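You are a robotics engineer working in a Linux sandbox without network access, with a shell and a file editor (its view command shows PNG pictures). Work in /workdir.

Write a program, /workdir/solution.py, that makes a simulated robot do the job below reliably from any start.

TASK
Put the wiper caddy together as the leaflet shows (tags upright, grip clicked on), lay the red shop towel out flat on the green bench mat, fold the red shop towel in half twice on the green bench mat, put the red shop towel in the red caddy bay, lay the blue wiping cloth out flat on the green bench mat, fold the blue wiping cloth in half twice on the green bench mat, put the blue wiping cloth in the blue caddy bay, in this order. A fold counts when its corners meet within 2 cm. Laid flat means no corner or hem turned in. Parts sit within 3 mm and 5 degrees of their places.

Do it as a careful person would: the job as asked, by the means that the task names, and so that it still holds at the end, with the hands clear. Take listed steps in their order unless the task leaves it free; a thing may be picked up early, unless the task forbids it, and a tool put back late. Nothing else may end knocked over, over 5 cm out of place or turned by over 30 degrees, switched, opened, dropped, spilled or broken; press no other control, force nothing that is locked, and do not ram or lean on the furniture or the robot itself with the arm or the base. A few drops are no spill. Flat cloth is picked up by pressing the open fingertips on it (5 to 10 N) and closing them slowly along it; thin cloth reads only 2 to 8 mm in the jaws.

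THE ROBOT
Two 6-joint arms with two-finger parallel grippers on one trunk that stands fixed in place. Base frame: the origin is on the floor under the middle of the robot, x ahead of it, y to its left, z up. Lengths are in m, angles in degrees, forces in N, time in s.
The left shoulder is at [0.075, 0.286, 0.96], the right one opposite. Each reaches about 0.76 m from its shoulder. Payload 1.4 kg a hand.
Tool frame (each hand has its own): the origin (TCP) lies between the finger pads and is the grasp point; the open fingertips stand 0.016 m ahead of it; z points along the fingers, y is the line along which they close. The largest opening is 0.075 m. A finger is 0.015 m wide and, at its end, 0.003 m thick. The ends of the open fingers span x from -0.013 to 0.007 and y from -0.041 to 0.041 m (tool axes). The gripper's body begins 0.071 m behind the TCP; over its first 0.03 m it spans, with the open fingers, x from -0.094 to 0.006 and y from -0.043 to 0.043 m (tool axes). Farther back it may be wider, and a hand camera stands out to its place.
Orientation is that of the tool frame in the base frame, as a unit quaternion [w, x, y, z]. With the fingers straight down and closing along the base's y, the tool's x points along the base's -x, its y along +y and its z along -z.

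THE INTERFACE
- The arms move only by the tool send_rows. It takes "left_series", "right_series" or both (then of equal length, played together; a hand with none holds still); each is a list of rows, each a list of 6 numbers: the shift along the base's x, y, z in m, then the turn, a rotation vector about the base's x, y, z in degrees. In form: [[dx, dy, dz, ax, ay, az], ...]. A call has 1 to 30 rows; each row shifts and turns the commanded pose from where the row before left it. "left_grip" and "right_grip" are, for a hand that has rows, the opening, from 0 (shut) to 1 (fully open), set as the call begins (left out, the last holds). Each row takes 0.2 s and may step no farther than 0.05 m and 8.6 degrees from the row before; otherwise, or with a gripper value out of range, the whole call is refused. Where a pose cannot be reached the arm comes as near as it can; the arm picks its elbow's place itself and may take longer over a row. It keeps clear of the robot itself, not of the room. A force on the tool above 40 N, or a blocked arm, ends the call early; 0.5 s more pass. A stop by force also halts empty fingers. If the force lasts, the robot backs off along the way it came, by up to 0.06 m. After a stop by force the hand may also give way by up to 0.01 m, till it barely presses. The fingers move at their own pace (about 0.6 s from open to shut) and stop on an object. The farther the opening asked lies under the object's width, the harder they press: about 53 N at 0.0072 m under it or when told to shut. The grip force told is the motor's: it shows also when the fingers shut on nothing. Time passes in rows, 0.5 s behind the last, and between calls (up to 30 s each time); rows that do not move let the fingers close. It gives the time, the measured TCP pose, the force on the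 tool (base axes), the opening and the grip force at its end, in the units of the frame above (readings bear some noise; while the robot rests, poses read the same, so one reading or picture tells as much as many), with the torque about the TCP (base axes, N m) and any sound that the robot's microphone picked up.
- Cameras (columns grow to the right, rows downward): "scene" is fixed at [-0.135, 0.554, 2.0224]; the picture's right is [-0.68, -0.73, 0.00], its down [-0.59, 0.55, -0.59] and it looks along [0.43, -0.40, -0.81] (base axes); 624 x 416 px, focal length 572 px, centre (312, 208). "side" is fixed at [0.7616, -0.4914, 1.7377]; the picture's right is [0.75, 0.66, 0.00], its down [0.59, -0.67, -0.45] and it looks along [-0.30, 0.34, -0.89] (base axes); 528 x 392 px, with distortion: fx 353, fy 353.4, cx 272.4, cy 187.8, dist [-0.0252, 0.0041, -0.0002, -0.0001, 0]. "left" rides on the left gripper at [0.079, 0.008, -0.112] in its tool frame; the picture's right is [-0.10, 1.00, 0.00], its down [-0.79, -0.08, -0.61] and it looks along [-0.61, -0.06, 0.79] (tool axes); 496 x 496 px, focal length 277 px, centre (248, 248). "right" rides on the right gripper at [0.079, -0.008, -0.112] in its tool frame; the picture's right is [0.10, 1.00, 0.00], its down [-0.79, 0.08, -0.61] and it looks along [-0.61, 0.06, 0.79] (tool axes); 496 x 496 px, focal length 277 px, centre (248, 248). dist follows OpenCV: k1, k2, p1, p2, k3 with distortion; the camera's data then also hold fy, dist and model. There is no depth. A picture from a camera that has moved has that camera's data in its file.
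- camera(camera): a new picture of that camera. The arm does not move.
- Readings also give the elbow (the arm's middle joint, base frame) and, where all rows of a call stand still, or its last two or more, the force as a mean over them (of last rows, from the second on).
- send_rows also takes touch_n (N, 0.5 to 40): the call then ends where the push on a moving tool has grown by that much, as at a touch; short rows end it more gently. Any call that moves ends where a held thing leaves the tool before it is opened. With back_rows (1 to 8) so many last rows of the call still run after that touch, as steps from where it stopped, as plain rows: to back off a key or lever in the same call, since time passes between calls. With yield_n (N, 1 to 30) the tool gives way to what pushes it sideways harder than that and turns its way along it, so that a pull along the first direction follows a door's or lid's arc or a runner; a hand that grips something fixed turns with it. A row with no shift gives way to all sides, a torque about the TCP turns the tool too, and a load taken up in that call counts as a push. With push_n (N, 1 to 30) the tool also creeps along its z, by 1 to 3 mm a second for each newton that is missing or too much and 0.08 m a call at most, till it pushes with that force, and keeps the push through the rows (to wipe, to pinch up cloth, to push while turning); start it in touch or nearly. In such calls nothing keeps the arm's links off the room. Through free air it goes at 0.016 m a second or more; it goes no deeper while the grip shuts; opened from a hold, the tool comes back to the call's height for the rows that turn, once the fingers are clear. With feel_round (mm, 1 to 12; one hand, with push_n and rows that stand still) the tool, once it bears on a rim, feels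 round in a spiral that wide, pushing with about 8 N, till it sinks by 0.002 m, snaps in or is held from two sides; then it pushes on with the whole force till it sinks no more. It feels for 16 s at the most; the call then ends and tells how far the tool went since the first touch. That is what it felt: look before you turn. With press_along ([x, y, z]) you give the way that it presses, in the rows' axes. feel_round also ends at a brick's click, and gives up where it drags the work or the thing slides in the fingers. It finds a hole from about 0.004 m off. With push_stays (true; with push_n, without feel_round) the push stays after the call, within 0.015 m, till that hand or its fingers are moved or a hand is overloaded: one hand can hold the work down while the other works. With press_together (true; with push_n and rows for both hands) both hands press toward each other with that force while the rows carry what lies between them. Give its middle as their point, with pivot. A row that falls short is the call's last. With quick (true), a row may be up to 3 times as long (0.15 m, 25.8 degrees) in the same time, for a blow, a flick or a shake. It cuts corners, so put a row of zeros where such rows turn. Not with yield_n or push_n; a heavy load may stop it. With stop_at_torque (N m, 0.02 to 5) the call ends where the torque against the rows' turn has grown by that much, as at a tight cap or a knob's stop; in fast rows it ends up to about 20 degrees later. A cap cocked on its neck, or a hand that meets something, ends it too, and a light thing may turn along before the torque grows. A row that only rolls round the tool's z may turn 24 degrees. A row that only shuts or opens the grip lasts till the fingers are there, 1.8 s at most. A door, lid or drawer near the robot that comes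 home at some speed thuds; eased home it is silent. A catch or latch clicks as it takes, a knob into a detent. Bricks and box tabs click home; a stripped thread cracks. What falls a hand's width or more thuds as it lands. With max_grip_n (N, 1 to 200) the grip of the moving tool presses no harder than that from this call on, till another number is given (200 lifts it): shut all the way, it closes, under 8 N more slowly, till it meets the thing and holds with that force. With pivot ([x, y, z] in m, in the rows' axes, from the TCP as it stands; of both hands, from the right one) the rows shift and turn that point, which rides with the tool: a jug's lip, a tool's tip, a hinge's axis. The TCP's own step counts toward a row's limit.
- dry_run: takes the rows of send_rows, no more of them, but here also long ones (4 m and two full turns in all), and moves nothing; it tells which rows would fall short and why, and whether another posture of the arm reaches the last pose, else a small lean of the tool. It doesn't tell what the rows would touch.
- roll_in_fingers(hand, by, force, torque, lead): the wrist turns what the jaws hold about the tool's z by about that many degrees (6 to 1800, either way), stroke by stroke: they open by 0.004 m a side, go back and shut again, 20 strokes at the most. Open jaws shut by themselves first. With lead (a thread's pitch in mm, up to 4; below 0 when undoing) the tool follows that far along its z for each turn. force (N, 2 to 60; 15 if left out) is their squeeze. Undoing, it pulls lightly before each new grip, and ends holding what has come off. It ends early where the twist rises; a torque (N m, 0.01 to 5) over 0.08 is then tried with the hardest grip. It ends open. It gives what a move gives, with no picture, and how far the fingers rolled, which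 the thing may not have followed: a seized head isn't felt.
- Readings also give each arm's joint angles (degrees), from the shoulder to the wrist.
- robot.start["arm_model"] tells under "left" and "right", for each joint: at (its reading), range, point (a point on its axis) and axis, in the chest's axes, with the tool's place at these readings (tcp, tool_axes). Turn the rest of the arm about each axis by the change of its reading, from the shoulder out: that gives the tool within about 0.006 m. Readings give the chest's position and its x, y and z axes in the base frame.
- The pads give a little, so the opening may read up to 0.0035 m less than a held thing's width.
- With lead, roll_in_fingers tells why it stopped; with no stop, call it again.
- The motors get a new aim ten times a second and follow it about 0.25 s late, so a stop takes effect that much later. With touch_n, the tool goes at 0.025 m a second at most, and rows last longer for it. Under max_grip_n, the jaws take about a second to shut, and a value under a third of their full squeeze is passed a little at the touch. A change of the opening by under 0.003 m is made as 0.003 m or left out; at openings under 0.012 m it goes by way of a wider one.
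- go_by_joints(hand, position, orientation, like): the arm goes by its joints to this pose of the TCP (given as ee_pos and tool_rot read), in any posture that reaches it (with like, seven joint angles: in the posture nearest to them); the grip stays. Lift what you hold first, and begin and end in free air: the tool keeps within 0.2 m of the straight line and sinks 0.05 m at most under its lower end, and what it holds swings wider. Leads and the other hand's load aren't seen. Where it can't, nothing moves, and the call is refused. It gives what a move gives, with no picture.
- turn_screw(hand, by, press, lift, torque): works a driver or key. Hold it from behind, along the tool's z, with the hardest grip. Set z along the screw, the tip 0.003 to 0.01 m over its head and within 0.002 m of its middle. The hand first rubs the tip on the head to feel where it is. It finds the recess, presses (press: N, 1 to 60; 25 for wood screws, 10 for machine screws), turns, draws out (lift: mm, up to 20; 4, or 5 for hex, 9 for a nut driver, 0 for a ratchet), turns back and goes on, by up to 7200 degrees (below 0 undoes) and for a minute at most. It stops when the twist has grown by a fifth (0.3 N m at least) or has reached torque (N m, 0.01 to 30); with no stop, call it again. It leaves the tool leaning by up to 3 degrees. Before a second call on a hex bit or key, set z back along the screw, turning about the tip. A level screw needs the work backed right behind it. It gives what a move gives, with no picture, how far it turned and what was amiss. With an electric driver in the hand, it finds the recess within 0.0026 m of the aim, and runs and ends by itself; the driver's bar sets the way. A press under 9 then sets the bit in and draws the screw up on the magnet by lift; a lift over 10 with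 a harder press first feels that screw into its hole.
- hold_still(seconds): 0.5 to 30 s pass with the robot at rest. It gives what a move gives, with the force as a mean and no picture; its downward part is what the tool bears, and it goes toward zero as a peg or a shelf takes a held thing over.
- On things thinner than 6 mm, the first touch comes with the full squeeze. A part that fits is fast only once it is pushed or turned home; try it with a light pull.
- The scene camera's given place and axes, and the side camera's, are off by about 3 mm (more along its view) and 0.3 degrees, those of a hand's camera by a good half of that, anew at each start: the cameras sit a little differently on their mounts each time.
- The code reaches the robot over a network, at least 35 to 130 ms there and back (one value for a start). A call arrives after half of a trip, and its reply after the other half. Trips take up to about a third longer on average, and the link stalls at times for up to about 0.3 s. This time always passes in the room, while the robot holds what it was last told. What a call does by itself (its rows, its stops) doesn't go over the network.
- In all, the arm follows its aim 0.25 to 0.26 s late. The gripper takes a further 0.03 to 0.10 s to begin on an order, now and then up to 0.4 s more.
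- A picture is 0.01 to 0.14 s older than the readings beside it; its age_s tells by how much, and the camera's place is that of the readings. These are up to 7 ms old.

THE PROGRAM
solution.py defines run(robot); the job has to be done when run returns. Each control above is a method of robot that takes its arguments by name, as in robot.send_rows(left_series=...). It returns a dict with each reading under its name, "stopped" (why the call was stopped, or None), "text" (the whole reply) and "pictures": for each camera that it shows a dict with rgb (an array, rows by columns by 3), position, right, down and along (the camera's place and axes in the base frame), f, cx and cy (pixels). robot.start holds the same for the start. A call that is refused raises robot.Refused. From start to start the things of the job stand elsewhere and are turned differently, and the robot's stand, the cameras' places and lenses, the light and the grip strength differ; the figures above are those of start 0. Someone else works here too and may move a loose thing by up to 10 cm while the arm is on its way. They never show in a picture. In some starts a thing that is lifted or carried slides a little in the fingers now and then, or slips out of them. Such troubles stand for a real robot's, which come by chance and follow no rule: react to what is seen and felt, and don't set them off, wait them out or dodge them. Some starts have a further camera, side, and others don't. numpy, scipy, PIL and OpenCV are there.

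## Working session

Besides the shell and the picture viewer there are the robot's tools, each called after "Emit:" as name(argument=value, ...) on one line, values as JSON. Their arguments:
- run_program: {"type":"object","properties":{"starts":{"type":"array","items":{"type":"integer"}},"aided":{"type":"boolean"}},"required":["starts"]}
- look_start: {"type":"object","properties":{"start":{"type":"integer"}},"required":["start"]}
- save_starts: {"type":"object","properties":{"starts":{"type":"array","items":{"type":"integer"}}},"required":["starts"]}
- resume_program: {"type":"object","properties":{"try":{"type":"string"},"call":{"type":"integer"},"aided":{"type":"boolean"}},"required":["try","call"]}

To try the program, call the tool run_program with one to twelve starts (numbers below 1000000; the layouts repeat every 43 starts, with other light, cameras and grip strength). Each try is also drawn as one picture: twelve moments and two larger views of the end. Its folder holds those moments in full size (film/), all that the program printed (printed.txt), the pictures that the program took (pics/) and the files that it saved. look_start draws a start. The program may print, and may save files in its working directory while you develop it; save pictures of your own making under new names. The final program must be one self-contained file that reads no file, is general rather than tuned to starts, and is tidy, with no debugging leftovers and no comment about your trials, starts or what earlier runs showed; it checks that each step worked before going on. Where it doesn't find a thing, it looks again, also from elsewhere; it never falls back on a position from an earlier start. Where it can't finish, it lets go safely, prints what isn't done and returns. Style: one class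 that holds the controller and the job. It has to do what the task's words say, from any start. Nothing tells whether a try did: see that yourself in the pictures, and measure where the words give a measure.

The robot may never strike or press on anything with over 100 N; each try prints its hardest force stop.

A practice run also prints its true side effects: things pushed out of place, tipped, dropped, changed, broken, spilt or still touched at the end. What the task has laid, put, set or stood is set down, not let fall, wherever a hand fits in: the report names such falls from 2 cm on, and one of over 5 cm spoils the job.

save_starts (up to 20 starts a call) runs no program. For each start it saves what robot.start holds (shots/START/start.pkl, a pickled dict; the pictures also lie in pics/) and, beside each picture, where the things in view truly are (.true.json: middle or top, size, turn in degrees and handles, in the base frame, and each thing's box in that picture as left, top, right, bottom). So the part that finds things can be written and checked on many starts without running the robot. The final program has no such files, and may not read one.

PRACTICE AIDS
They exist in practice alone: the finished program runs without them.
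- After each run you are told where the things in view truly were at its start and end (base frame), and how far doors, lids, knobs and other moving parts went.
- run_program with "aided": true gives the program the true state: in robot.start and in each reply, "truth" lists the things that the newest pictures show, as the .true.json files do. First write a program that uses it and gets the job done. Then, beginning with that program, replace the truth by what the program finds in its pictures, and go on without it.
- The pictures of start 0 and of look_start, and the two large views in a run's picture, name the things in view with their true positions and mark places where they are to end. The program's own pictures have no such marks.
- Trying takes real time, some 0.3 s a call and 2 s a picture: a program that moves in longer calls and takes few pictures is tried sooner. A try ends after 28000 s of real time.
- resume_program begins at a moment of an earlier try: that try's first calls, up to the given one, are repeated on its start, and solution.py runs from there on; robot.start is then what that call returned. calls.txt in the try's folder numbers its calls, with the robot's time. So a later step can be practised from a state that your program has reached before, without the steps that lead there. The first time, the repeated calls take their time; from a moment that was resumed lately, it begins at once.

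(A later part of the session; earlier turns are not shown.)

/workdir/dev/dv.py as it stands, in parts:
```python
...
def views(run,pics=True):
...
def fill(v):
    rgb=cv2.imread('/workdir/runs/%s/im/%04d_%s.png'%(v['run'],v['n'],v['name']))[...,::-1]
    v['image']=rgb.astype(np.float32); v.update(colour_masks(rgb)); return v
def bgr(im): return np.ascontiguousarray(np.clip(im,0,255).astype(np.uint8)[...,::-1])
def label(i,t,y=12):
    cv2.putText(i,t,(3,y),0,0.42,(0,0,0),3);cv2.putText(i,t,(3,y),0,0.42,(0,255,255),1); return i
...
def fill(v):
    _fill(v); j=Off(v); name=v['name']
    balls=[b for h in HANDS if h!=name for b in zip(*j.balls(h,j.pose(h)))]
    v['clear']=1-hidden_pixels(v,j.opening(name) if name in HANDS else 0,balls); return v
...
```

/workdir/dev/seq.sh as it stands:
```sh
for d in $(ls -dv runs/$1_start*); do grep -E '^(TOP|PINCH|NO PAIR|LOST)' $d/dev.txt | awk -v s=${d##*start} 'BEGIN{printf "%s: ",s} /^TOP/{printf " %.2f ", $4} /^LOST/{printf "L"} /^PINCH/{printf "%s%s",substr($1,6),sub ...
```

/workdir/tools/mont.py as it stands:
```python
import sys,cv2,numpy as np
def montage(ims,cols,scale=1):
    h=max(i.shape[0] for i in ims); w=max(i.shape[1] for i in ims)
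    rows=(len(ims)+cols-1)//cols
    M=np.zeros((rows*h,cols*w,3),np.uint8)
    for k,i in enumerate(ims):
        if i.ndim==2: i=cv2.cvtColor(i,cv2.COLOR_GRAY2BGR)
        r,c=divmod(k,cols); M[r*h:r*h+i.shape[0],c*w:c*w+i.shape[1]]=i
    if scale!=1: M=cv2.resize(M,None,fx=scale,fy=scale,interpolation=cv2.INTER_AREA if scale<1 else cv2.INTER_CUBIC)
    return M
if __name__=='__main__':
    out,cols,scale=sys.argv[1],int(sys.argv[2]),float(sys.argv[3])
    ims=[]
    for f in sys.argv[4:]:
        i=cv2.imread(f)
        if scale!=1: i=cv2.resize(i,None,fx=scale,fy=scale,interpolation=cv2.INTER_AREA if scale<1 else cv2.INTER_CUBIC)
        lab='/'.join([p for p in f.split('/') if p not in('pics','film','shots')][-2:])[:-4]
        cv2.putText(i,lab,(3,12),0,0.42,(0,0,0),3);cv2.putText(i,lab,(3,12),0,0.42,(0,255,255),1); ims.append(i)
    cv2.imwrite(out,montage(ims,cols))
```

Emit:
run_program(starts=[0,1,2,3,4,5,6,7,8,9,10,11], aided=true)

```text
start 0: the program ran to its end; ended at 308 s after 195 calls; force stops 0; side effects: none; picture: runs/016_start0/film.png
truly, at the start (base frame, m): divider middle [0.343, -0.488, 0.788], turned -26.0 degrees; red tag middle [0.505, -0.484, 0.781], turned -14.0 degrees; blue tag middle [0.684, -0.457, 0.781], turned 1.0 degrees; carry grip middle [0.725, -0.234, 0.753], turned 82.0 degrees; red shop towel middle [0.385, 0.367, 0.757], its own corners [[0.421, 0.393, 0.741], [0.484, 0.347, 0.751], [0.322, 0.344, 0.741], [0.343, 0.448, 0.748]], 26% lying open; green bench mat top [0.425, 0.0, 0.742], turned -90.0 degrees; red caddy bay top [0.368, -0.305, 0.744], turned -90.0 degrees; blue wiping cloth middle [0.598, 0.36, 0.759], its own corners [[0.52, 0.364, 0.741], [0.518, 0.301, 0.741], [0.587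, 0.279, 0.753], [0.63, 0.467, 0.741]], 23% lying open; blue caddy bay top [0.562, -0.305, 0.744], turned -90.0 degrees; divider stand middle [0.343, -0.488, 0.753], turned -26.0 degrees; first tag stand middle [0.505, -0.484, 0.753], turned -14.0 degrees; wiper caddy middle [0.465, -0.301, 0.765], turned -90.0 degrees
truly, at the end (base frame, m): divider middle [0.343, -0.488, 0.788], turned -26.0 degrees; red tag middle [0.505, -0.484, 0.781], turned -14.0 degrees; blue tag middle [0.684, -0.457, 0.781], turned 1.0 degrees; carry grip middle [0.725, -0.234, 0.753], turned 82.0 degrees; red shop towel middle [0.42, -0.045, 0.747], its own corners [[0.515, -0.173, 0.741], [0.292, -0.121, 0.743], [0.343, 0.119, 0.754], [0.566, 0.007, 0.743]], 80% lying open; green bench mat top [0.425, 0.0, 0.742], turned -90.0 degrees; red caddy bay top [0.368, -0.305, 0.744], turned -90.0 degrees; blue wiping cloth middle [0.598, 0.36, 0.759], its own corners [[0.52, 0.364, 0.741], [0.518, 0.301, 0.741], [0.587, 0.279, 0.753], [0.63, 0.467, 0.741]], 23% lying open; blue caddy bay top [0.562, -0.305, 0.744], turned -90.0 degrees; divider stand middle [0.343, -0.488, 0.753], turned -26.0 degrees; leaflet middle [0.744, 0.055, 0.873], turned -86.0 degrees; wiper caddy middle [0.465, -0.301, 0.765], turned -90.0 degrees; first tag stand middle [0.505, -0.484, 0.753], turned -14.0 degrees

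start 1: the program ran to its end; ended at 289 s after 192 calls; force stops 0; side effects: none; picture: runs/016_start1/film.png
truly, at the start (base frame, m): divider middle [0.368, -0.459, 0.788], turned -1.0 degrees; red tag middle [0.524, -0.501, 0.781], turned 30.0 degrees; blue tag middle [0.659, -0.488, 0.781], turned -4.0 degrees; carry grip middle [0.763, -0.277, 0.753], turned 112.0 degrees; red shop towel middle [0.36, 0.344, 0.76], its own corners [[0.394, 0.365, 0.741], [0.454, 0.318, 0.752], [0.294, 0.315, 0.741], [0.316, 0.417, 0.741]], 24% lying open; green bench mat top [0.425, 0.0, 0.742], turned -90.0 degrees; red caddy bay top [0.368, -0.305, 0.744], turned -90.0 degrees; blue wiping cloth middle [0.564, 0.319, 0.759], its own corners [[0.501, 0.311, 0.741], [0.533, 0.231, 0.744], [0.567, 0.224, 0.75], [0.559, 0.442, 0.741]], 22% lying open; blue caddy bay top [0.562, -0.305, 0.744], turned -90.0 degrees; divider stand middle [0.368, -0.459, 0.753], turned -1.0 degrees; first tag stand middle [0.524, -0.501, 0.753], turned 30.0 degrees; wiper caddy middle [0.465, -0.301, 0.765], turned -90.0 degrees
truly, at the end (base frame, m): divider middle [0.368, -0.459, 0.788], turned -1.0 degrees; red tag middle [0.524, -0.501, 0.781], turned 30.0 degrees; blue tag middle [0.659, -0.488, 0.781], turned -4.0 degrees; carry grip middle [0.763, -0.277, 0.753], turned 112.0 degrees; red shop towel middle [0.36, 0.344, 0.76], its own corners [[0.394, 0.365, 0.741], [0.454, 0.318, 0.752], [0.294, 0.315, 0.741], [0.316, 0.417, 0.741]], 24% lying open; green bench mat top [0.425, 0.0, 0.742], turned -90.0 degrees; red caddy bay top [0.368, -0.305, 0.744], turned -90.0 degrees; blue wiping cloth middle [0.354, -0.012, 0.75], its own corners [[0.453,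 0.087, 0.757], [0.399, -0.13, 0.743], [0.338, -0.105, 0.747], [0.291, 0.107, 0.748]], 55% lying open; blue caddy bay top [0.562, -0.305, 0.744], turned -90.0 degrees; wiper caddy middle [0.465, -0.301, 0.765], turned -90.0 degrees

start 2: the program ran to its end; ended at 335 s after 204 calls; force stops 0; side effects: none; picture: runs/016_start2/film.png
truly, at the start (base frame, m): divider middle [0.369, -0.472, 0.788], turned 8.0 degrees; red tag middle [0.52, -0.451, 0.781], turned -5.0 degrees; blue tag middle [0.63, -0.497, 0.781], turned -30.0 degrees; carry grip middle [0.631, -0.025, 0.753], turned 78.0 degrees; red shop towel middle [0.363, 0.287, 0.758], its own corners [[0.396, 0.308, 0.741], [0.455, 0.256, 0.748], [0.286, 0.293, 0.741], [0.32, 0.357, 0.741]], 25% lying open; green bench mat top [0.425, 0.0, 0.742], turned -90.0 degrees; red caddy bay top [0.368, -0.305, 0.744], turned -90.0 degrees; blue wiping cloth middle [0.584, 0.342, 0.76], its own corners [[0.513, 0.322, 0.741], [0.56, 0.25, 0.741], [0.622, 0.306, 0.78], [0.595, 0.464, 0.741]], 24% lying open; blue caddy bay top [0.562, -0.305, 0.744], turned -90.0 degrees; divider stand middle [0.369, -0.472, 0.753], turned 8.0 degrees; wiper caddy middle [0.465, -0.301, 0.765], turned -90.0 degrees; first tag stand middle [0.52, -0.451, 0.753], turned -5.0 degrees; second tag stand middle [0.63, -0.497, 0.753], turned -30.0 degrees
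truly, at the end (base frame, m): divider middle [0.369, -0.472, 0.788], turned 8.0 degrees; red tag middle [0.52, -0.451, 0.781], turned -5.0 degrees; blue tag middle [0.63, -0.497, 0.781], turned -30.0 degrees; carry grip middle [0.631, -0.025, 0.753], turned 78.0 degrees; red shop towel middle [0.447, 0.008, 0.749], its own corners [[0.522, -0.128, 0.753], [0.351, -0.11, 0.743], [0.338, 0.139, 0.743], [0.541, 0.084, 0.743]], 72% lying open; green bench mat top [0.425, 0.0, 0.742], turned -90.0 degrees; red caddy bay top [0.368, -0.305, 0.744], turned -90.0 degrees; blue wiping cloth middle [0.584, 0.342, 0.76], its own corners [[0.513, 0.322, 0.741], [0.56, 0.25, 0.741], [0.622, 0.306, 0.78], [0.595, 0.464, 0.741]], 24% lying open; blue caddy bay top [0.562, -0.305, 0.744], turned -90.0 degrees; divider stand middle [0.369, -0.472, 0.753], turned 8.0 degrees; wiper caddy middle [0.465, -0.301, 0.765], turned -90.0 degrees; first tag stand middle [0.52, -0.451, 0.753], turned -5.0 degrees; second tag stand middle [0.63, -0.497, 0.753], turned -30.0 degrees

start 3: the program ran to its end; ended at 304 s after 196 calls; force stops 1, the hardest at 40 N; side effects: none; picture: runs/016_start3/film.png
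truly, at the start (base frame, m): divider middle [0.36, -0.461, 0.788], turned -4.0 degrees; red tag middle [0.521, -0.457, 0.781], turned -16.0 degrees; blue tag middle [0.749, -0.404, 0.781], turned 30.0 degrees; carry grip middle [0.669, -0.062, 0.753], turned 90.0 degrees; red shop towel middle [0.381, 0.362, 0.757], its own corners [[0.43, 0.372, 0.741], [0.438, 0.295, 0.744], [0.29, 0.392, 0.741], [0.349, 0.449, 0.745]], 25% lying open; green bench mat top [0.425, 0.0, 0.742], turned -90.0 degrees; red caddy bay top [0.368, -0.305, 0.744], turned -90.0 degrees; blue wiping cloth middle [0.616, 0.372, 0.757], its own corners [[0.545, 0.348, 0.741], [0.612, 0.284, 0.742], [0.605, 0.264, 0.768], [0.583, 0.48, 0.741]], 23% lying open; blue caddy bay top [0.562, -0.305, 0.744], turned -90.0 degrees; divider stand middle [0.36, -0.461, 0.753], turned -4.0 degrees; first tag stand middle [0.521, -0.457, 0.753], turned -16.0 degrees; wiper caddy middle [0.465, -0.301, 0.765], turned -90.0 degrees
truly, at the end (base frame, m): divider middle [0.36, -0.461, 0.788], turned -4.0 degrees; red tag middle [0.521, -0.457, 0.781], turned -16.0 degrees; blue tag middle [0.749, -0.404, 0.781], turned 30.0 degrees; carry grip middle [0.669, -0.062, 0.753], turned 90.0 degrees; red shop towel middle [0.381, 0.362, 0.757], its own corners [[0.43, 0.372, 0.741], [0.438, 0.295, 0.744], [0.29, 0.392, 0.741], [0.349, 0.449, 0.745]], 25% lying open; green bench mat top [0.425, 0.0, 0.742], turned -90.0 degrees; red caddy bay top [0.368, -0.305, 0.744], turned -90.0 degrees; blue wiping cloth middle [0.4, -0.037, 0.75], its own corners [[0.307, -0.143, 0.754], [0.316, 0.097, 0.744], [0.535, -0.01, 0.745], [0.464, -0.106, 0.746]], 62% lying open; blue caddy bay top [0.562, -0.305, 0.744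], turned -90.0 degrees; divider stand middle [0.36, -0.461, 0.753], turned -4.0 degrees; wiper caddy middle [0.465, -0.301, 0.765], turned -90.0 degrees; first tag stand middle [0.521, -0.457, 0.753], turned -16.0 degrees

start 4: the program ran to its end; ended at 330 s after 204 calls; force stops 0; side effects: none; picture: runs/016_start4/film.png
truly, at the start (base frame, m): divider middle [0.35, -0.518, 0.788], turned 1.0 degrees; red tag middle [0.502, -0.506, 0.781], turned 6.0 degrees; blue tag middle [0.597, -0.519, 0.781], turned -7.0 degrees; carry grip middle [0.625, -0.025, 0.753], turned 124.0 degrees; red shop towel middle [0.358, 0.209, 0.755], its own corners [[0.416, 0.229, 0.741], [0.441, 0.164, 0.759], [0.264, 0.228, 0.741], [0.338, 0.296, 0.742]], 28% lying open; green bench mat top [0.425, -0.05, 0.742], turned -90.0 degrees; red caddy bay top [0.368, -0.355, 0.744], turned -90.0 degrees; blue wiping cloth middle [0.582, 0.223, 0.757], its own corners [[0.513, 0.215, 0.741], [0.555, 0.123, 0.744], [0.568, 0.148, 0.761], [0.57, 0.327, 0.741]], 23% lying open; blue caddy bay top [0.562, -0.355, 0.744], turned -90.0 degrees; divider stand middle [0.35, -0.518, 0.753], turned 1.0 degrees; first tag stand middle [0.502, -0.506, 0.753], turned 6.0 degrees; wiper caddy middle [0.465, -0.351, 0.765], turned -90.0 degrees; second tag stand middle [0.597, -0.519, 0.753], turned -7.0 degrees
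truly, at the end (base frame, m): divider middle [0.35, -0.518, 0.788], turned 1.0 degrees; red tag middle [0.502, -0.506, 0.781], turned 6.0 degrees; blue tag middle [0.597, -0.519, 0.781], turned -7.0 degrees; carry grip middle [0.625, -0.025, 0.753], turned 124.0 degrees; red shop towel middle [0.392, -0.052, 0.746], its own corners [[0.508, -0.194, 0.746], [0.522, 0.074, 0.745], [0.279, 0.069, 0.758], [0.31, -0.148, 0.743]], 82% lying open; green bench mat top [0.425, -0.05, 0.742], turned -90.0 degrees; red caddy bay top [0.368, -0.355, 0.744], turned -90.0 degrees; blue wiping cloth middle [0.582, 0.223, 0.756], its own corners [[0.505, 0.21, 0.741], [0.56, 0.121, 0.741], [0.57, 0.148, 0.757], [0.57, 0.327, 0.741]], 23% lying open; blue caddy bay top [0.562, -0.355, 0.744], turned -90.0 degrees; wiper caddy middle [0.465, -0.351, 0.765], turned -90.0 degrees

start 5: the program ran to its end; ended at 339 s after 213 calls; force stops 0; side effects: none; picture: runs/016_start5/film.png
truly, at the start (base frame, m): divider middle [0.345, -0.498, 0.788], turned -18.0 degrees; red tag middle [0.503, -0.491, 0.781], turned 26.0 degrees; blue tag middle [0.649, -0.48, 0.781], turned 24.0 degrees; carry grip middle [0.64, -0.113, 0.753], turned -71.0 degrees; red shop towel middle [0.369, 0.295, 0.758], its own corners [[0.407, 0.318, 0.741], [0.469, 0.277, 0.746], [0.279, 0.305, 0.741], [0.321, 0.371, 0.741]], 28% lying open; green bench mat top [0.425, 0.0, 0.742], turned -90.0 degrees; red caddy bay top [0.368, -0.305, 0.744], turned -90.0 degrees; blue wiping cloth middle [0.628, 0.333, 0.756], its own corners [[0.552, 0.291, 0.741], [0.594, 0.234, 0.763], [0.634, 0.239, 0.745], [0.624, 0.455, 0.741]], 23% lying open; blue caddy bay top [0.562, -0.305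, 0.744], turned -90.0 degrees; divider stand middle [0.345, -0.498, 0.753], turned -18.0 degrees; first tag stand middle [0.503, -0.491, 0.753], turned 26.0 degrees; wiper caddy middle [0.465, -0.301, 0.765], turned -90.0 degrees; second tag stand middle [0.649, -0.48, 0.753], turned 24.0 degrees
truly, at the end (base frame, m): divider middle [0.345, -0.498, 0.788], turned -18.0 degrees; red tag middle [0.503, -0.491, 0.781], turned 26.0 degrees; blue tag middle [0.649, -0.48, 0.781], turned 24.0 degrees; carry grip middle [0.64, -0.113, 0.753], turned -71.0 degrees; red shop towel middle [0.369, 0.295, 0.758], its own corners [[0.407, 0.318, 0.741], [0.469, 0.277, 0.746], [0.279, 0.305, 0.741], [0.321, 0.371, 0.741]], 28% lying open; green bench mat top [0.425, 0.0, 0.742], turned -90.0 degrees; red caddy bay top [0.368, -0.305, 0.744], turned -90.0 degrees; blue wiping cloth middle [0.397, 0.003, 0.747], its own corners [[0.519, 0.139, 0.75], [0.519, -0.112, 0.756], [0.281, -0.109, 0.743], [0.309, 0.102, 0.743]], 83% lying open; blue caddy bay top [0.562, -0.305, 0.744], turned -90.0 degrees; wiper caddy middle [0.465, -0.301, 0.765], turned -90.0 degrees

start 6: the program ran to its end; ended at 342 s after 208 calls; force stops 0; side effects: none; picture: runs/016_start6/film.png
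truly, at the start (base frame, m): divider middle [0.359, -0.489, 0.788], turned -19.0 degrees; red tag middle [0.507, -0.488, 0.781], turned 7.0 degrees; blue tag middle [0.613, -0.479, 0.781], turned -22.0 degrees; carry grip middle [0.608, -0.112, 0.753], turned -93.0 degrees; red shop towel middle [0.386, 0.341, 0.758], its own corners [[0.439, 0.359, 0.741], [0.454, 0.284, 0.741], [0.297, 0.369, 0.741], [0.367, 0.411, 0.742]], 24% lying open; green bench mat top [0.425, 0.0, 0.742], turned -90.0 degrees; red caddy bay top [0.368, -0.305, 0.744], turned -90.0 degrees; blue wiping cloth middle [0.605, 0.383, 0.76], its own corners [[0.539, 0.364, 0.741], [0.589, 0.285, 0.746], [0.627, 0.32, 0.795], [0.579, 0.502, 0.741]], 25% lying open; blue caddy bay top [0.562, -0.305, 0.744], turned -90.0 degrees; divider stand middle [0.359, -0.489, 0.753], turned -19.0 degrees; first tag stand middle [0.507, -0.488, 0.753], turned 7.0 degrees; wiper caddy middle [0.465, -0.301, 0.765], turned -90.0 degrees; second tag stand middle [0.613, -0.479, 0.753], turned -22.0 degrees
truly, at the end (base frame, m): divider middle [0.359, -0.489, 0.788], turned -19.0 degrees; red tag middle [0.507, -0.488, 0.781], turned 7.0 degrees; blue tag middle [0.613, -0.479, 0.781], turned -22.0 degrees; carry grip middle [0.608, -0.112, 0.753], turned -93.0 degrees; red shop towel middle [0.466, 0.017, 0.749], its own corners [[0.583, -0.104, 0.75], [0.348, -0.108, 0.747], [0.364, 0.157, 0.762], [0.591, 0.103, 0.748]], 70% lying open; green bench mat top [0.425, 0.0, 0.742], turned -90.0 degrees; red caddy bay top [0.368, -0.305, 0.744], turned -90.0 degrees; blue wiping cloth middle [0.605, 0.383, 0.76], its own corners [[0.539, 0.364, 0.741], [0.589, 0.285, 0.746], [0.627, 0.32, 0.795], [0.579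, 0.502, 0.741]], 25% lying open; blue caddy bay top [0.562, -0.305, 0.744], turned -90.0 degrees; divider stand middle [0.359, -0.489, 0.753], turned -19.0 degrees; wiper caddy middle [0.465, -0.301, 0.765], turned -90.0 degrees; first tag stand middle [0.507, -0.488, 0.753], turned 7.0 degrees; leaflet middle [0.803, -0.038, 0.873], turned -82.0 degrees; second tag stand middle [0.613, -0.479, 0.753], turned -22.0 degrees

start 7: the program ran to its end; ended at 347 s after 211 calls; force stops 0; side effects: none; picture: runs/016_start7/film.png
truly, at the start (base frame, m): divider middle [0.351, -0.49, 0.788], turned 21.0 degrees; red tag middle [0.528, -0.46, 0.781], turned 5.0 degrees; blue tag middle [0.703, -0.456, 0.781], turned 9.0 degrees; carry grip middle [0.621, -0.136, 0.753], turned 57.0 degrees; red shop towel middle [0.363, 0.343, 0.758], its own corners [[0.408, 0.37, 0.741], [0.451, 0.326, 0.757], [0.299, 0.359, 0.741], [0.326, 0.429, 0.741]], 27% lying open; green bench mat top [0.425, 0.0, 0.742], turned -90.0 degrees; red caddy bay top [0.368, -0.305, 0.744], turned -90.0 degrees; blue wiping cloth middle [0.582, 0.264, 0.755], its own corners [[0.496, 0.277, 0.741], [0.548, 0.169, 0.744], [0.567, 0.173, 0.761], [0.603, 0.39, 0.741]], 26% lying open; blue caddy bay top [0.562, -0.305, 0.744], turned -90.0 degrees; divider stand middle [0.351, -0.49, 0.753], turned 21.0 degrees; wiper caddy middle [0.465, -0.301, 0.765], turned -90.0 degrees; first tag stand middle [0.528, -0.46, 0.753], turned 5.0 degrees
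truly, at the end (base frame, m): divider middle [0.351, -0.49, 0.788], turned 21.0 degrees; red tag middle [0.528, -0.46, 0.781], turned 5.0 degrees; blue tag middle [0.703, -0.456, 0.781], turned 9.0 degrees; carry grip middle [0.621, -0.136, 0.753], turned 57.0 degrees; red shop towel middle [0.363, 0.343, 0.758], its own corners [[0.408, 0.37, 0.741], [0.451, 0.326, 0.757], [0.299, 0.359, 0.741], [0.326, 0.429, 0.741]], 27% lying open; green bench mat top [0.425, 0.0, 0.742], turned -90.0 degrees; red caddy bay top [0.368, -0.305, 0.744], turned -90.0 degrees; blue wiping cloth middle [0.454, 0.001, 0.749], its own corners [[0.376, -0.13, 0.743], [0.317, 0.113, 0.743], [0.544, 0.144, 0.759], [0.566, -0.108, 0.753]], 74% lying open; blue caddy bay top [0.562, -0.305, 0.744], turned -90.0 degrees; divider stand middle [0.351, -0.49, 0.753], turned 21.0 degrees; wiper caddy middle [0.465, -0.301, 0.765], turned -90.0 degrees; first tag stand middle [0.528, -0.46, 0.753], turned 5.0 degrees; leaflet middle [0.813, 0.021, 0.873], turned -78.0 degrees

start 8: the program ran to its end; ended at 302 s after 193 calls; force stops 0; side effects: none; picture: runs/016_start8/film.png
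truly, at the start (base frame, m): divider middle [0.316, -0.516, 0.788], turned 8.0 degrees; red tag middle [0.477, -0.509, 0.781], turned 0.0 degrees; blue tag middle [0.571, -0.541, 0.781], turned 6.0 degrees; carry grip middle [0.58, -0.158, 0.753], turned 60.0 degrees; red shop towel middle [0.347, 0.328, 0.757], its own corners [[0.381, 0.34, 0.742], [0.442, 0.296, 0.762], [0.252, 0.266, 0.741], [0.276, 0.393, 0.742]], 28% lying open; green bench mat top [0.375, -0.05, 0.742], turned -90.0 degrees; red caddy bay top [0.318, -0.355, 0.744], turned -90.0 degrees; blue wiping cloth middle [0.556, 0.261, 0.759], its own corners [[0.481, 0.242, 0.741], [0.541, 0.163, 0.741], [0.58, 0.223, 0.791], [0.52, 0.379, 0.741]], 25% lying open; blue caddy bay top [0.512, -0.355, 0.744], turned -90.0 degrees; wiper caddy middle [0.415, -0.351, 0.765], turned -90.0 degrees; divider stand middle [0.316, -0.516, 0.753], turned 8.0 degrees; first tag stand middle [0.477, -0.509, 0.753], turned 0.0 degrees; second tag stand middle [0.571, -0.541, 0.753], turned 6.0 degrees
truly, at the end (base frame, m): divider middle [0.316, -0.516, 0.788], turned 8.0 degrees; red tag middle [0.477, -0.509, 0.781], turned 0.0 degrees; blue tag middle [0.571, -0.541, 0.781], turned 6.0 degrees; carry grip middle [0.58, -0.158, 0.753], turned 60.0 degrees; red shop towel middle [0.405, -0.053, 0.745], its own corners [[0.3, -0.204, 0.746], [0.443, -0.167, 0.745], [0.439, 0.042, 0.764], [0.271, 0.061, 0.748]], 78% lying open; green bench mat top [0.375, -0.05, 0.742], turned -90.0 degrees; red caddy bay top [0.318, -0.355, 0.744], turned -90.0 degrees; blue wiping cloth middle [0.556, 0.261, 0.759], its own corners [[0.481, 0.242, 0.741], [0.541, 0.163, 0.741], [0.58, 0.223, 0.791], [0.52, 0.379, 0.741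]], 25% lying open; blue caddy bay top [0.512, -0.355, 0.744], turned -90.0 degrees; wiper caddy middle [0.415, -0.351, 0.765], turned -90.0 degrees

start 9: the program ran to its end; ended at 302 s after 197 calls; force stops 0; side effects: none; picture: runs/016_start9/film.png
truly, at the start (base frame, m): divider middle [0.353, -0.455, 0.788], turned 7.0 degrees; red tag middle [0.507, -0.448, 0.781], turned 0.0 degrees; blue tag middle [0.71, -0.387, 0.781], turned -7.0 degrees; carry grip middle [0.61, -0.111, 0.754], turned 2.0 degrees; red shop towel middle [0.329, 0.327, 0.757], its own corners [[0.377, 0.343, 0.741], [0.405, 0.262, 0.745], [0.245, 0.348, 0.741], [0.301, 0.407, 0.746]], 25% lying open; green bench mat top [0.425, 0.0, 0.742], turned -90.0 degrees; red caddy bay top [0.368, -0.305, 0.744], turned -90.0 degrees; blue wiping cloth middle [0.581, 0.342, 0.757], its own corners [[0.519, 0.285, 0.741], [0.587, 0.246, 0.747], [0.606, 0.244, 0.766], [0.535, 0.442, 0.741]], 24% lying open; blue caddy bay top [0.562, -0.305, 0.744], turned -90.0 degrees; divider stand middle [0.353, -0.455, 0.753], turned 7.0 degrees; first tag stand middle [0.507, -0.448, 0.753], turned 0.0 degrees; wiper caddy middle [0.465, -0.301, 0.765], turned -90.0 degrees
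truly, at the end (base frame, m): divider middle [0.353, -0.455, 0.788], turned 7.0 degrees; red tag middle [0.507, -0.448, 0.781], turned 0.0 degrees; blue tag middle [0.71, -0.387, 0.781], turned -7.0 degrees; carry grip middle [0.608, -0.106, 0.754], turned 43.0 degrees; red shop towel middle [0.329, 0.327, 0.757], its own corners [[0.377, 0.343, 0.741], [0.405, 0.262, 0.745], [0.245, 0.348, 0.741], [0.301, 0.407, 0.746]], 25% lying open; green bench mat top [0.425, 0.0, 0.742], turned -90.0 degrees; red caddy bay top [0.368, -0.306, 0.744], turned -90.0 degrees; blue wiping cloth middle [0.438, -0.009, 0.749], its own corners [[0.337, 0.109, 0.743], [0.337, -0.128, 0.745], [0.544, -0.087, 0.746], [0.552, 0.125, 0.744]], 74% lying open; blue caddy bay top [0.562, -0.305, 0.744], turned -90.0 degrees; divider stand middle [0.353, -0.455, 0.753], turned 7.0 degrees; wiper caddy middle [0.465, -0.302, 0.765], turned -90.0 degrees; first tag stand middle [0.507, -0.448, 0.753], turned 0.0 degrees; leaflet middle [0.82, 0.001, 0.873], turned -87.0 degrees

start 10: the program crashed; ended at 109 s after 74 calls; force stops 0; side effects: none; picture: runs/016_start10/film.png
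truly, at the start (base frame, m): divider middle [0.369, -0.473, 0.788], turned -4.0 degrees; red tag middle [0.521, -0.483, 0.781], turned 10.0 degrees; blue tag middle [0.651, -0.459, 0.781], turned -20.0 degrees; carry grip middle [0.608, -0.005, 0.754], turned -132.0 degrees; red shop towel middle [0.348, 0.296, 0.758], its own corners [[0.376, 0.31, 0.741], [0.43, 0.244, 0.752], [0.238, 0.279, 0.741], [0.312, 0.377, 0.748]], 25% lying open; green bench mat top [0.425, 0.0, 0.742], turned -90.0 degrees; red caddy bay top [0.368, -0.305, 0.744], turned -90.0 degrees; blue wiping cloth middle [0.585, 0.351, 0.76], its own corners [[0.514, 0.356, 0.741], [0.52, 0.27, 0.749], [0.584, 0.261, 0.741], [0.601, 0.458, 0.741]], 23% lying open; blue caddy bay top [0.562, -0.305, 0.744], turned -90.0 degrees; divider stand middle [0.369, -0.473, 0.753], turned -4.0 degrees; wiper caddy middle [0.465, -0.301, 0.765], turned -90.0 degrees; first tag stand middle [0.521, -0.483, 0.753], turned 10.0 degrees; second tag stand middle [0.651, -0.459, 0.753], turned -20.0 degrees
truly, at the end (base frame, m): divider middle [0.369, -0.473, 0.788], turned -4.0 degrees; red tag middle [0.521, -0.483, 0.781], turned 10.0 degrees; blue tag middle [0.651, -0.459, 0.781], turned -20.0 degrees; carry grip middle [0.608, -0.005, 0.754], turned -132.0 degrees; red shop towel middle [0.504, 0.002, 0.75], its own corners [[0.509, 0.138, 0.743], [0.441, -0.036, 0.743], [0.52, -0.161, 0.743], [0.41, 0.028, 0.746]], 36% lying open; red caddy bay top [0.368, -0.305, 0.744], turned -90.0 degrees; blue wiping cloth middle [0.585, 0.351, 0.76], its own corners [[0.514, 0.356, 0.741], [0.52, 0.27, 0.749], [0.584, 0.261, 0.741], [0.601, 0.458, 0.741]], 23% lying open; blue caddy bay top [0.562, -0.305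, 0.744], turned -90.0 degrees; divider stand middle [0.369, -0.473, 0.753], turned -4.0 degrees; wiper caddy middle [0.465, -0.301, 0.765], turned -90.0 degrees; first tag stand middle [0.521, -0.483, 0.753], turned 10.0 degrees; orange lead middle [0.48, 0.775, 0.743]
Traceback (most recent call last):
  File "solution.py", line 1023, in run
    cloth=top(j,col); j.mark('seen'); op=j.robot.truth[j.nm]['lies_open']
  File "solution.py", line 923, in top
    cloth=j.survey(col); nm=NAME[col]; say('TOP',j.robot.n,'%.4f'%cloth['area'],j.robot.truth[nm]['lies_open'],j.true(nm,'own_corners').round(3).tolist())
                                                                  ~~~~~^^^^^^^^
TypeError: 'NoneType' object is not subscriptable

start 11: the program ran to its end; ended at 317 s after 199 calls; force stops 0; side effects: none; picture: runs/016_start11/film.png
truly, at the start (base frame, m): divider middle [0.337, -0.658, 0.788], turned -2.0 degrees; red tag middle [0.47, -0.605, 0.781], turned 0.0 degrees; blue tag middle [0.666, -0.546, 0.781], turned 14.0 degrees; carry grip middle [0.558, -0.149, 0.754], turned 38.0 degrees; red shop towel middle [0.29, 0.139, 0.758], its own corners [[0.323, 0.156, 0.741], [0.377, 0.097, 0.752], [0.219, 0.121, 0.741], [0.235, 0.208, 0.741]], 25% lying open; green bench mat top [0.375, -0.15, 0.742], turned -90.0 degrees; red caddy bay top [0.318, -0.455, 0.744], turned -90.0 degrees; blue wiping cloth middle [0.537, 0.19, 0.759], its own corners [[0.464, 0.213, 0.741], [0.496, 0.116, 0.742], [0.506, 0.188, 0.773], [0.559, 0.326, 0.741]], 30% lying open; blue caddy bay top [0.512, -0.455, 0.744], turned -90.0 degrees; divider stand middle [0.337, -0.658, 0.753], turned -2.0 degrees; wiper caddy middle [0.415, -0.451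, 0.765], turned -90.0 degrees; first tag stand middle [0.47, -0.605, 0.753], turned 0.0 degrees
truly, at the end (base frame, m): divider middle [0.337, -0.658, 0.788], turned -2.0 degrees; red tag middle [0.47, -0.605, 0.781], turned 0.0 degrees; blue tag middle [0.666, -0.546, 0.781], turned 14.0 degrees; carry grip middle [0.558, -0.149, 0.754], turned 38.0 degrees; red shop towel middle [0.29, 0.139, 0.758], its own corners [[0.323, 0.156, 0.741], [0.377, 0.097, 0.752], [0.219, 0.121, 0.741], [0.235, 0.208, 0.741]], 25% lying open; green bench mat top [0.375, -0.15, 0.742], turned -90.0 degrees; red caddy bay top [0.315, -0.464, 0.744], turned -88.0 degrees; blue wiping cloth middle [0.353, -0.158, 0.746], its own corners [[0.261, -0.014, 0.744], [0.238, -0.275, 0.747], [0.468, -0.307, 0.749], [0.48, -0.038, 0.76]], 80% lying open; blue caddy bay top [0.509, -0.458, 0.744], turned -88.0 degrees; wiper caddy middle [0.412, -0.457, 0.765], turned -88.0 degrees
```

```bash
cd /workdir; bash dev/seq.sh 016; python3 dev/tops.py 016 0.0032 11 0 1 2 3 8 9 4 5 6 7 10 11
```

```text
0: 1T 0.39 2T 0.31 2T 0.47 2T 0.60 2T 0.66 2T 0.83 2T 0.82 2T 0.83 2F 0.80 
1: 1T 0.35 2T 0.50 2T 0.70 2T 0.69 2T 0.75 2T 0.63 1T 0.32 2T 0.59 2T 0.55 
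2: 1T 0.30 2T 0.41 2T 0.72 2T 0.69 2T 0.63 2T 0.70 2T 0.73 2T 0.73 2T 0.72 
3: 1T 0.37 2T 0.59 2T 0.55 2T 0.45 2T 0.64 2T 0.68 2T 0.62 2T 0.62 2F 0.62 
4: 1T 0.33 2T 0.45 2T 0.47 2T 0.76 2T 0.82 2T 0.78 2T 0.84 2T 0.82 2F 0.82 
5: 1T 0.43 2T 0.63 2T 0.69 2T 0.63 2T 0.63 2T 0.66 2T 0.76 2T 0.84 2T 0.83 
6: 1T 0.36 2T 0.41 2T 0.66 2T 0.71 2T 0.56 2T 0.77 2T 0.67 2T 0.71 2F 0.70 
7: 1T 0.36 2F 0.36 2T 0.48 2T 0.55 2T 0.50 2T 0.32 2T 0.61 2T 0.59 2T 0.74 
8: 1T 0.30 2T 0.44 2T 0.46 2T 0.48 2T 0.42 2T 0.47 2T 0.72 2T 0.79 2T 0.78 
9: 1T 0.28 2T 0.47 2T 0.47 2T 0.69 2T 0.79 2T 0.85 2T 0.80 2F 0.80 2T 0.74 
10: 1T 0.29 2T
11: 1T 0.28 2T 0.45 2T 0.38 2T 0.53 2T 0.77 2T 0.72 2F 0.71 2T 0.70 2T 0.80 
      7     >> ['stopped in row N (right hand): the held thing left the tool; the commanded pose is now the measured one']
      5     >> ['stopped in row N (left hand): the held thing left the tool; the commanded pose is now the measured one']
      4     >> ['left hand out of reach, approached as far as the arm can: row N (row N: the arm would meet the other arm; short by N 
      4     >> ['left hand out of reach, approached as far as the arm can: row N (row N: joint N at its end (N is at the shoulder); short 
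      3     >> ['right hand out of reach, approached as far as the arm can: row N (row N: the arm would meet the other arm; short by N
      3     >> ['right hand out of reach, approached as far as the arm can: row N (row N: joint N at its end (N is at the shoulder); short
      2     >> ["left hand out of reach, approached as far as the arm can: row N (row N: the arm would meet the robot's body; short by N
      1     >> ['stopped in row N (right hand): the force on the tool passed its limit at N N (the readings are from after the stop); the
      1     >> ['left hand out of reach, approached as far as the arm can: row N (row N: joint N at its end (N is at the shoulder); shor
```

View /workdir/v/a.png

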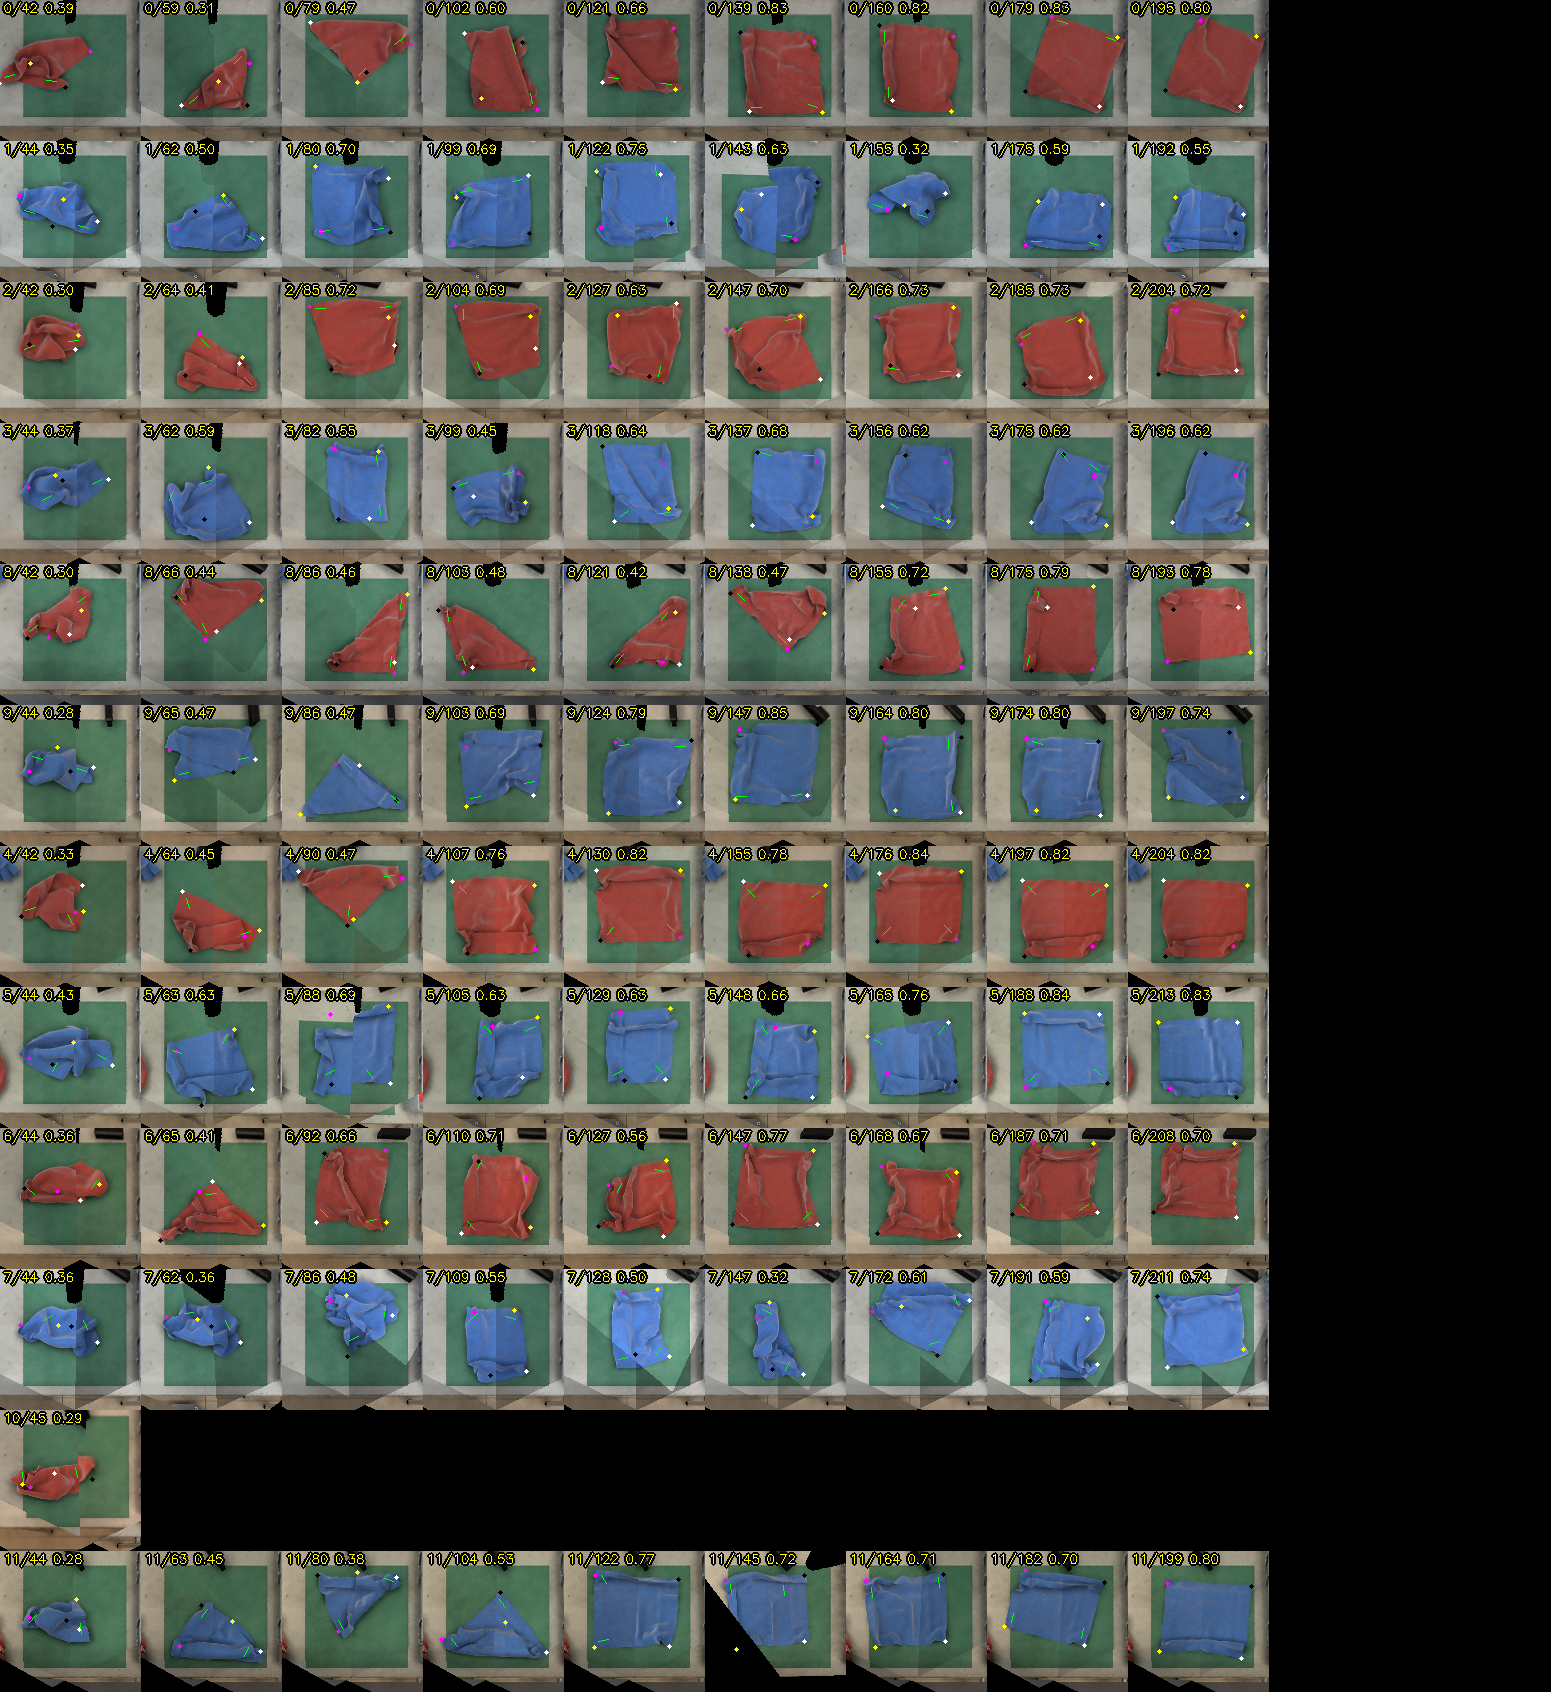

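```bash
cd /workdir && cat > dev/t12.py <<'E'
from dv import *
ims=[]
for run,a,b in (('016_start11',122,200),('016_start4',130,180)):
    V=views(run,False)
    for n,v in V.items():
        if 'tool' in v and v['tool'][0][2]<0.1 and a<=n<=b:
            fill(v); ims.append(label(cv2.resize(bgr(v['image'])[0:330,98:398],(240,264)),'%s/%d %s %.1f'%(run.split('start')[1],n,v['name'][0],v['hands'][v['name']][1]*1000)))
cv2.imwrite('/workdir/v/b.png',montage(ims[:16],4))
E
python3 dev/t12.py; for s in 1 5 10 11; do echo == $s; grep look runs/016_start$s/dev.txt | awk '{gsub(/[\[\]]/," "); m=0; for(i=7;i<=9;i++) if($i*$i>m) m=$i*$i; if (m>25 && $1>20) print}' | cut -c1-150; done
```

```text
== 1
122 look left support 200 innov   2.  -1.8  5.1   -0.49 -0.42 -0.02  caddy    41.2 -302.4  0.14
== 5
== 10
26 look right support 196 innov  31.2  4.3 -2.3    0.32  4.   -1.63  caddy    69.  -316.2  0.21
45 look right support 198 innov    1.2 -11.1  -3.1   -0.26  0.5  -0.4   caddy    68.5 -313.7  0.08
== 11
```

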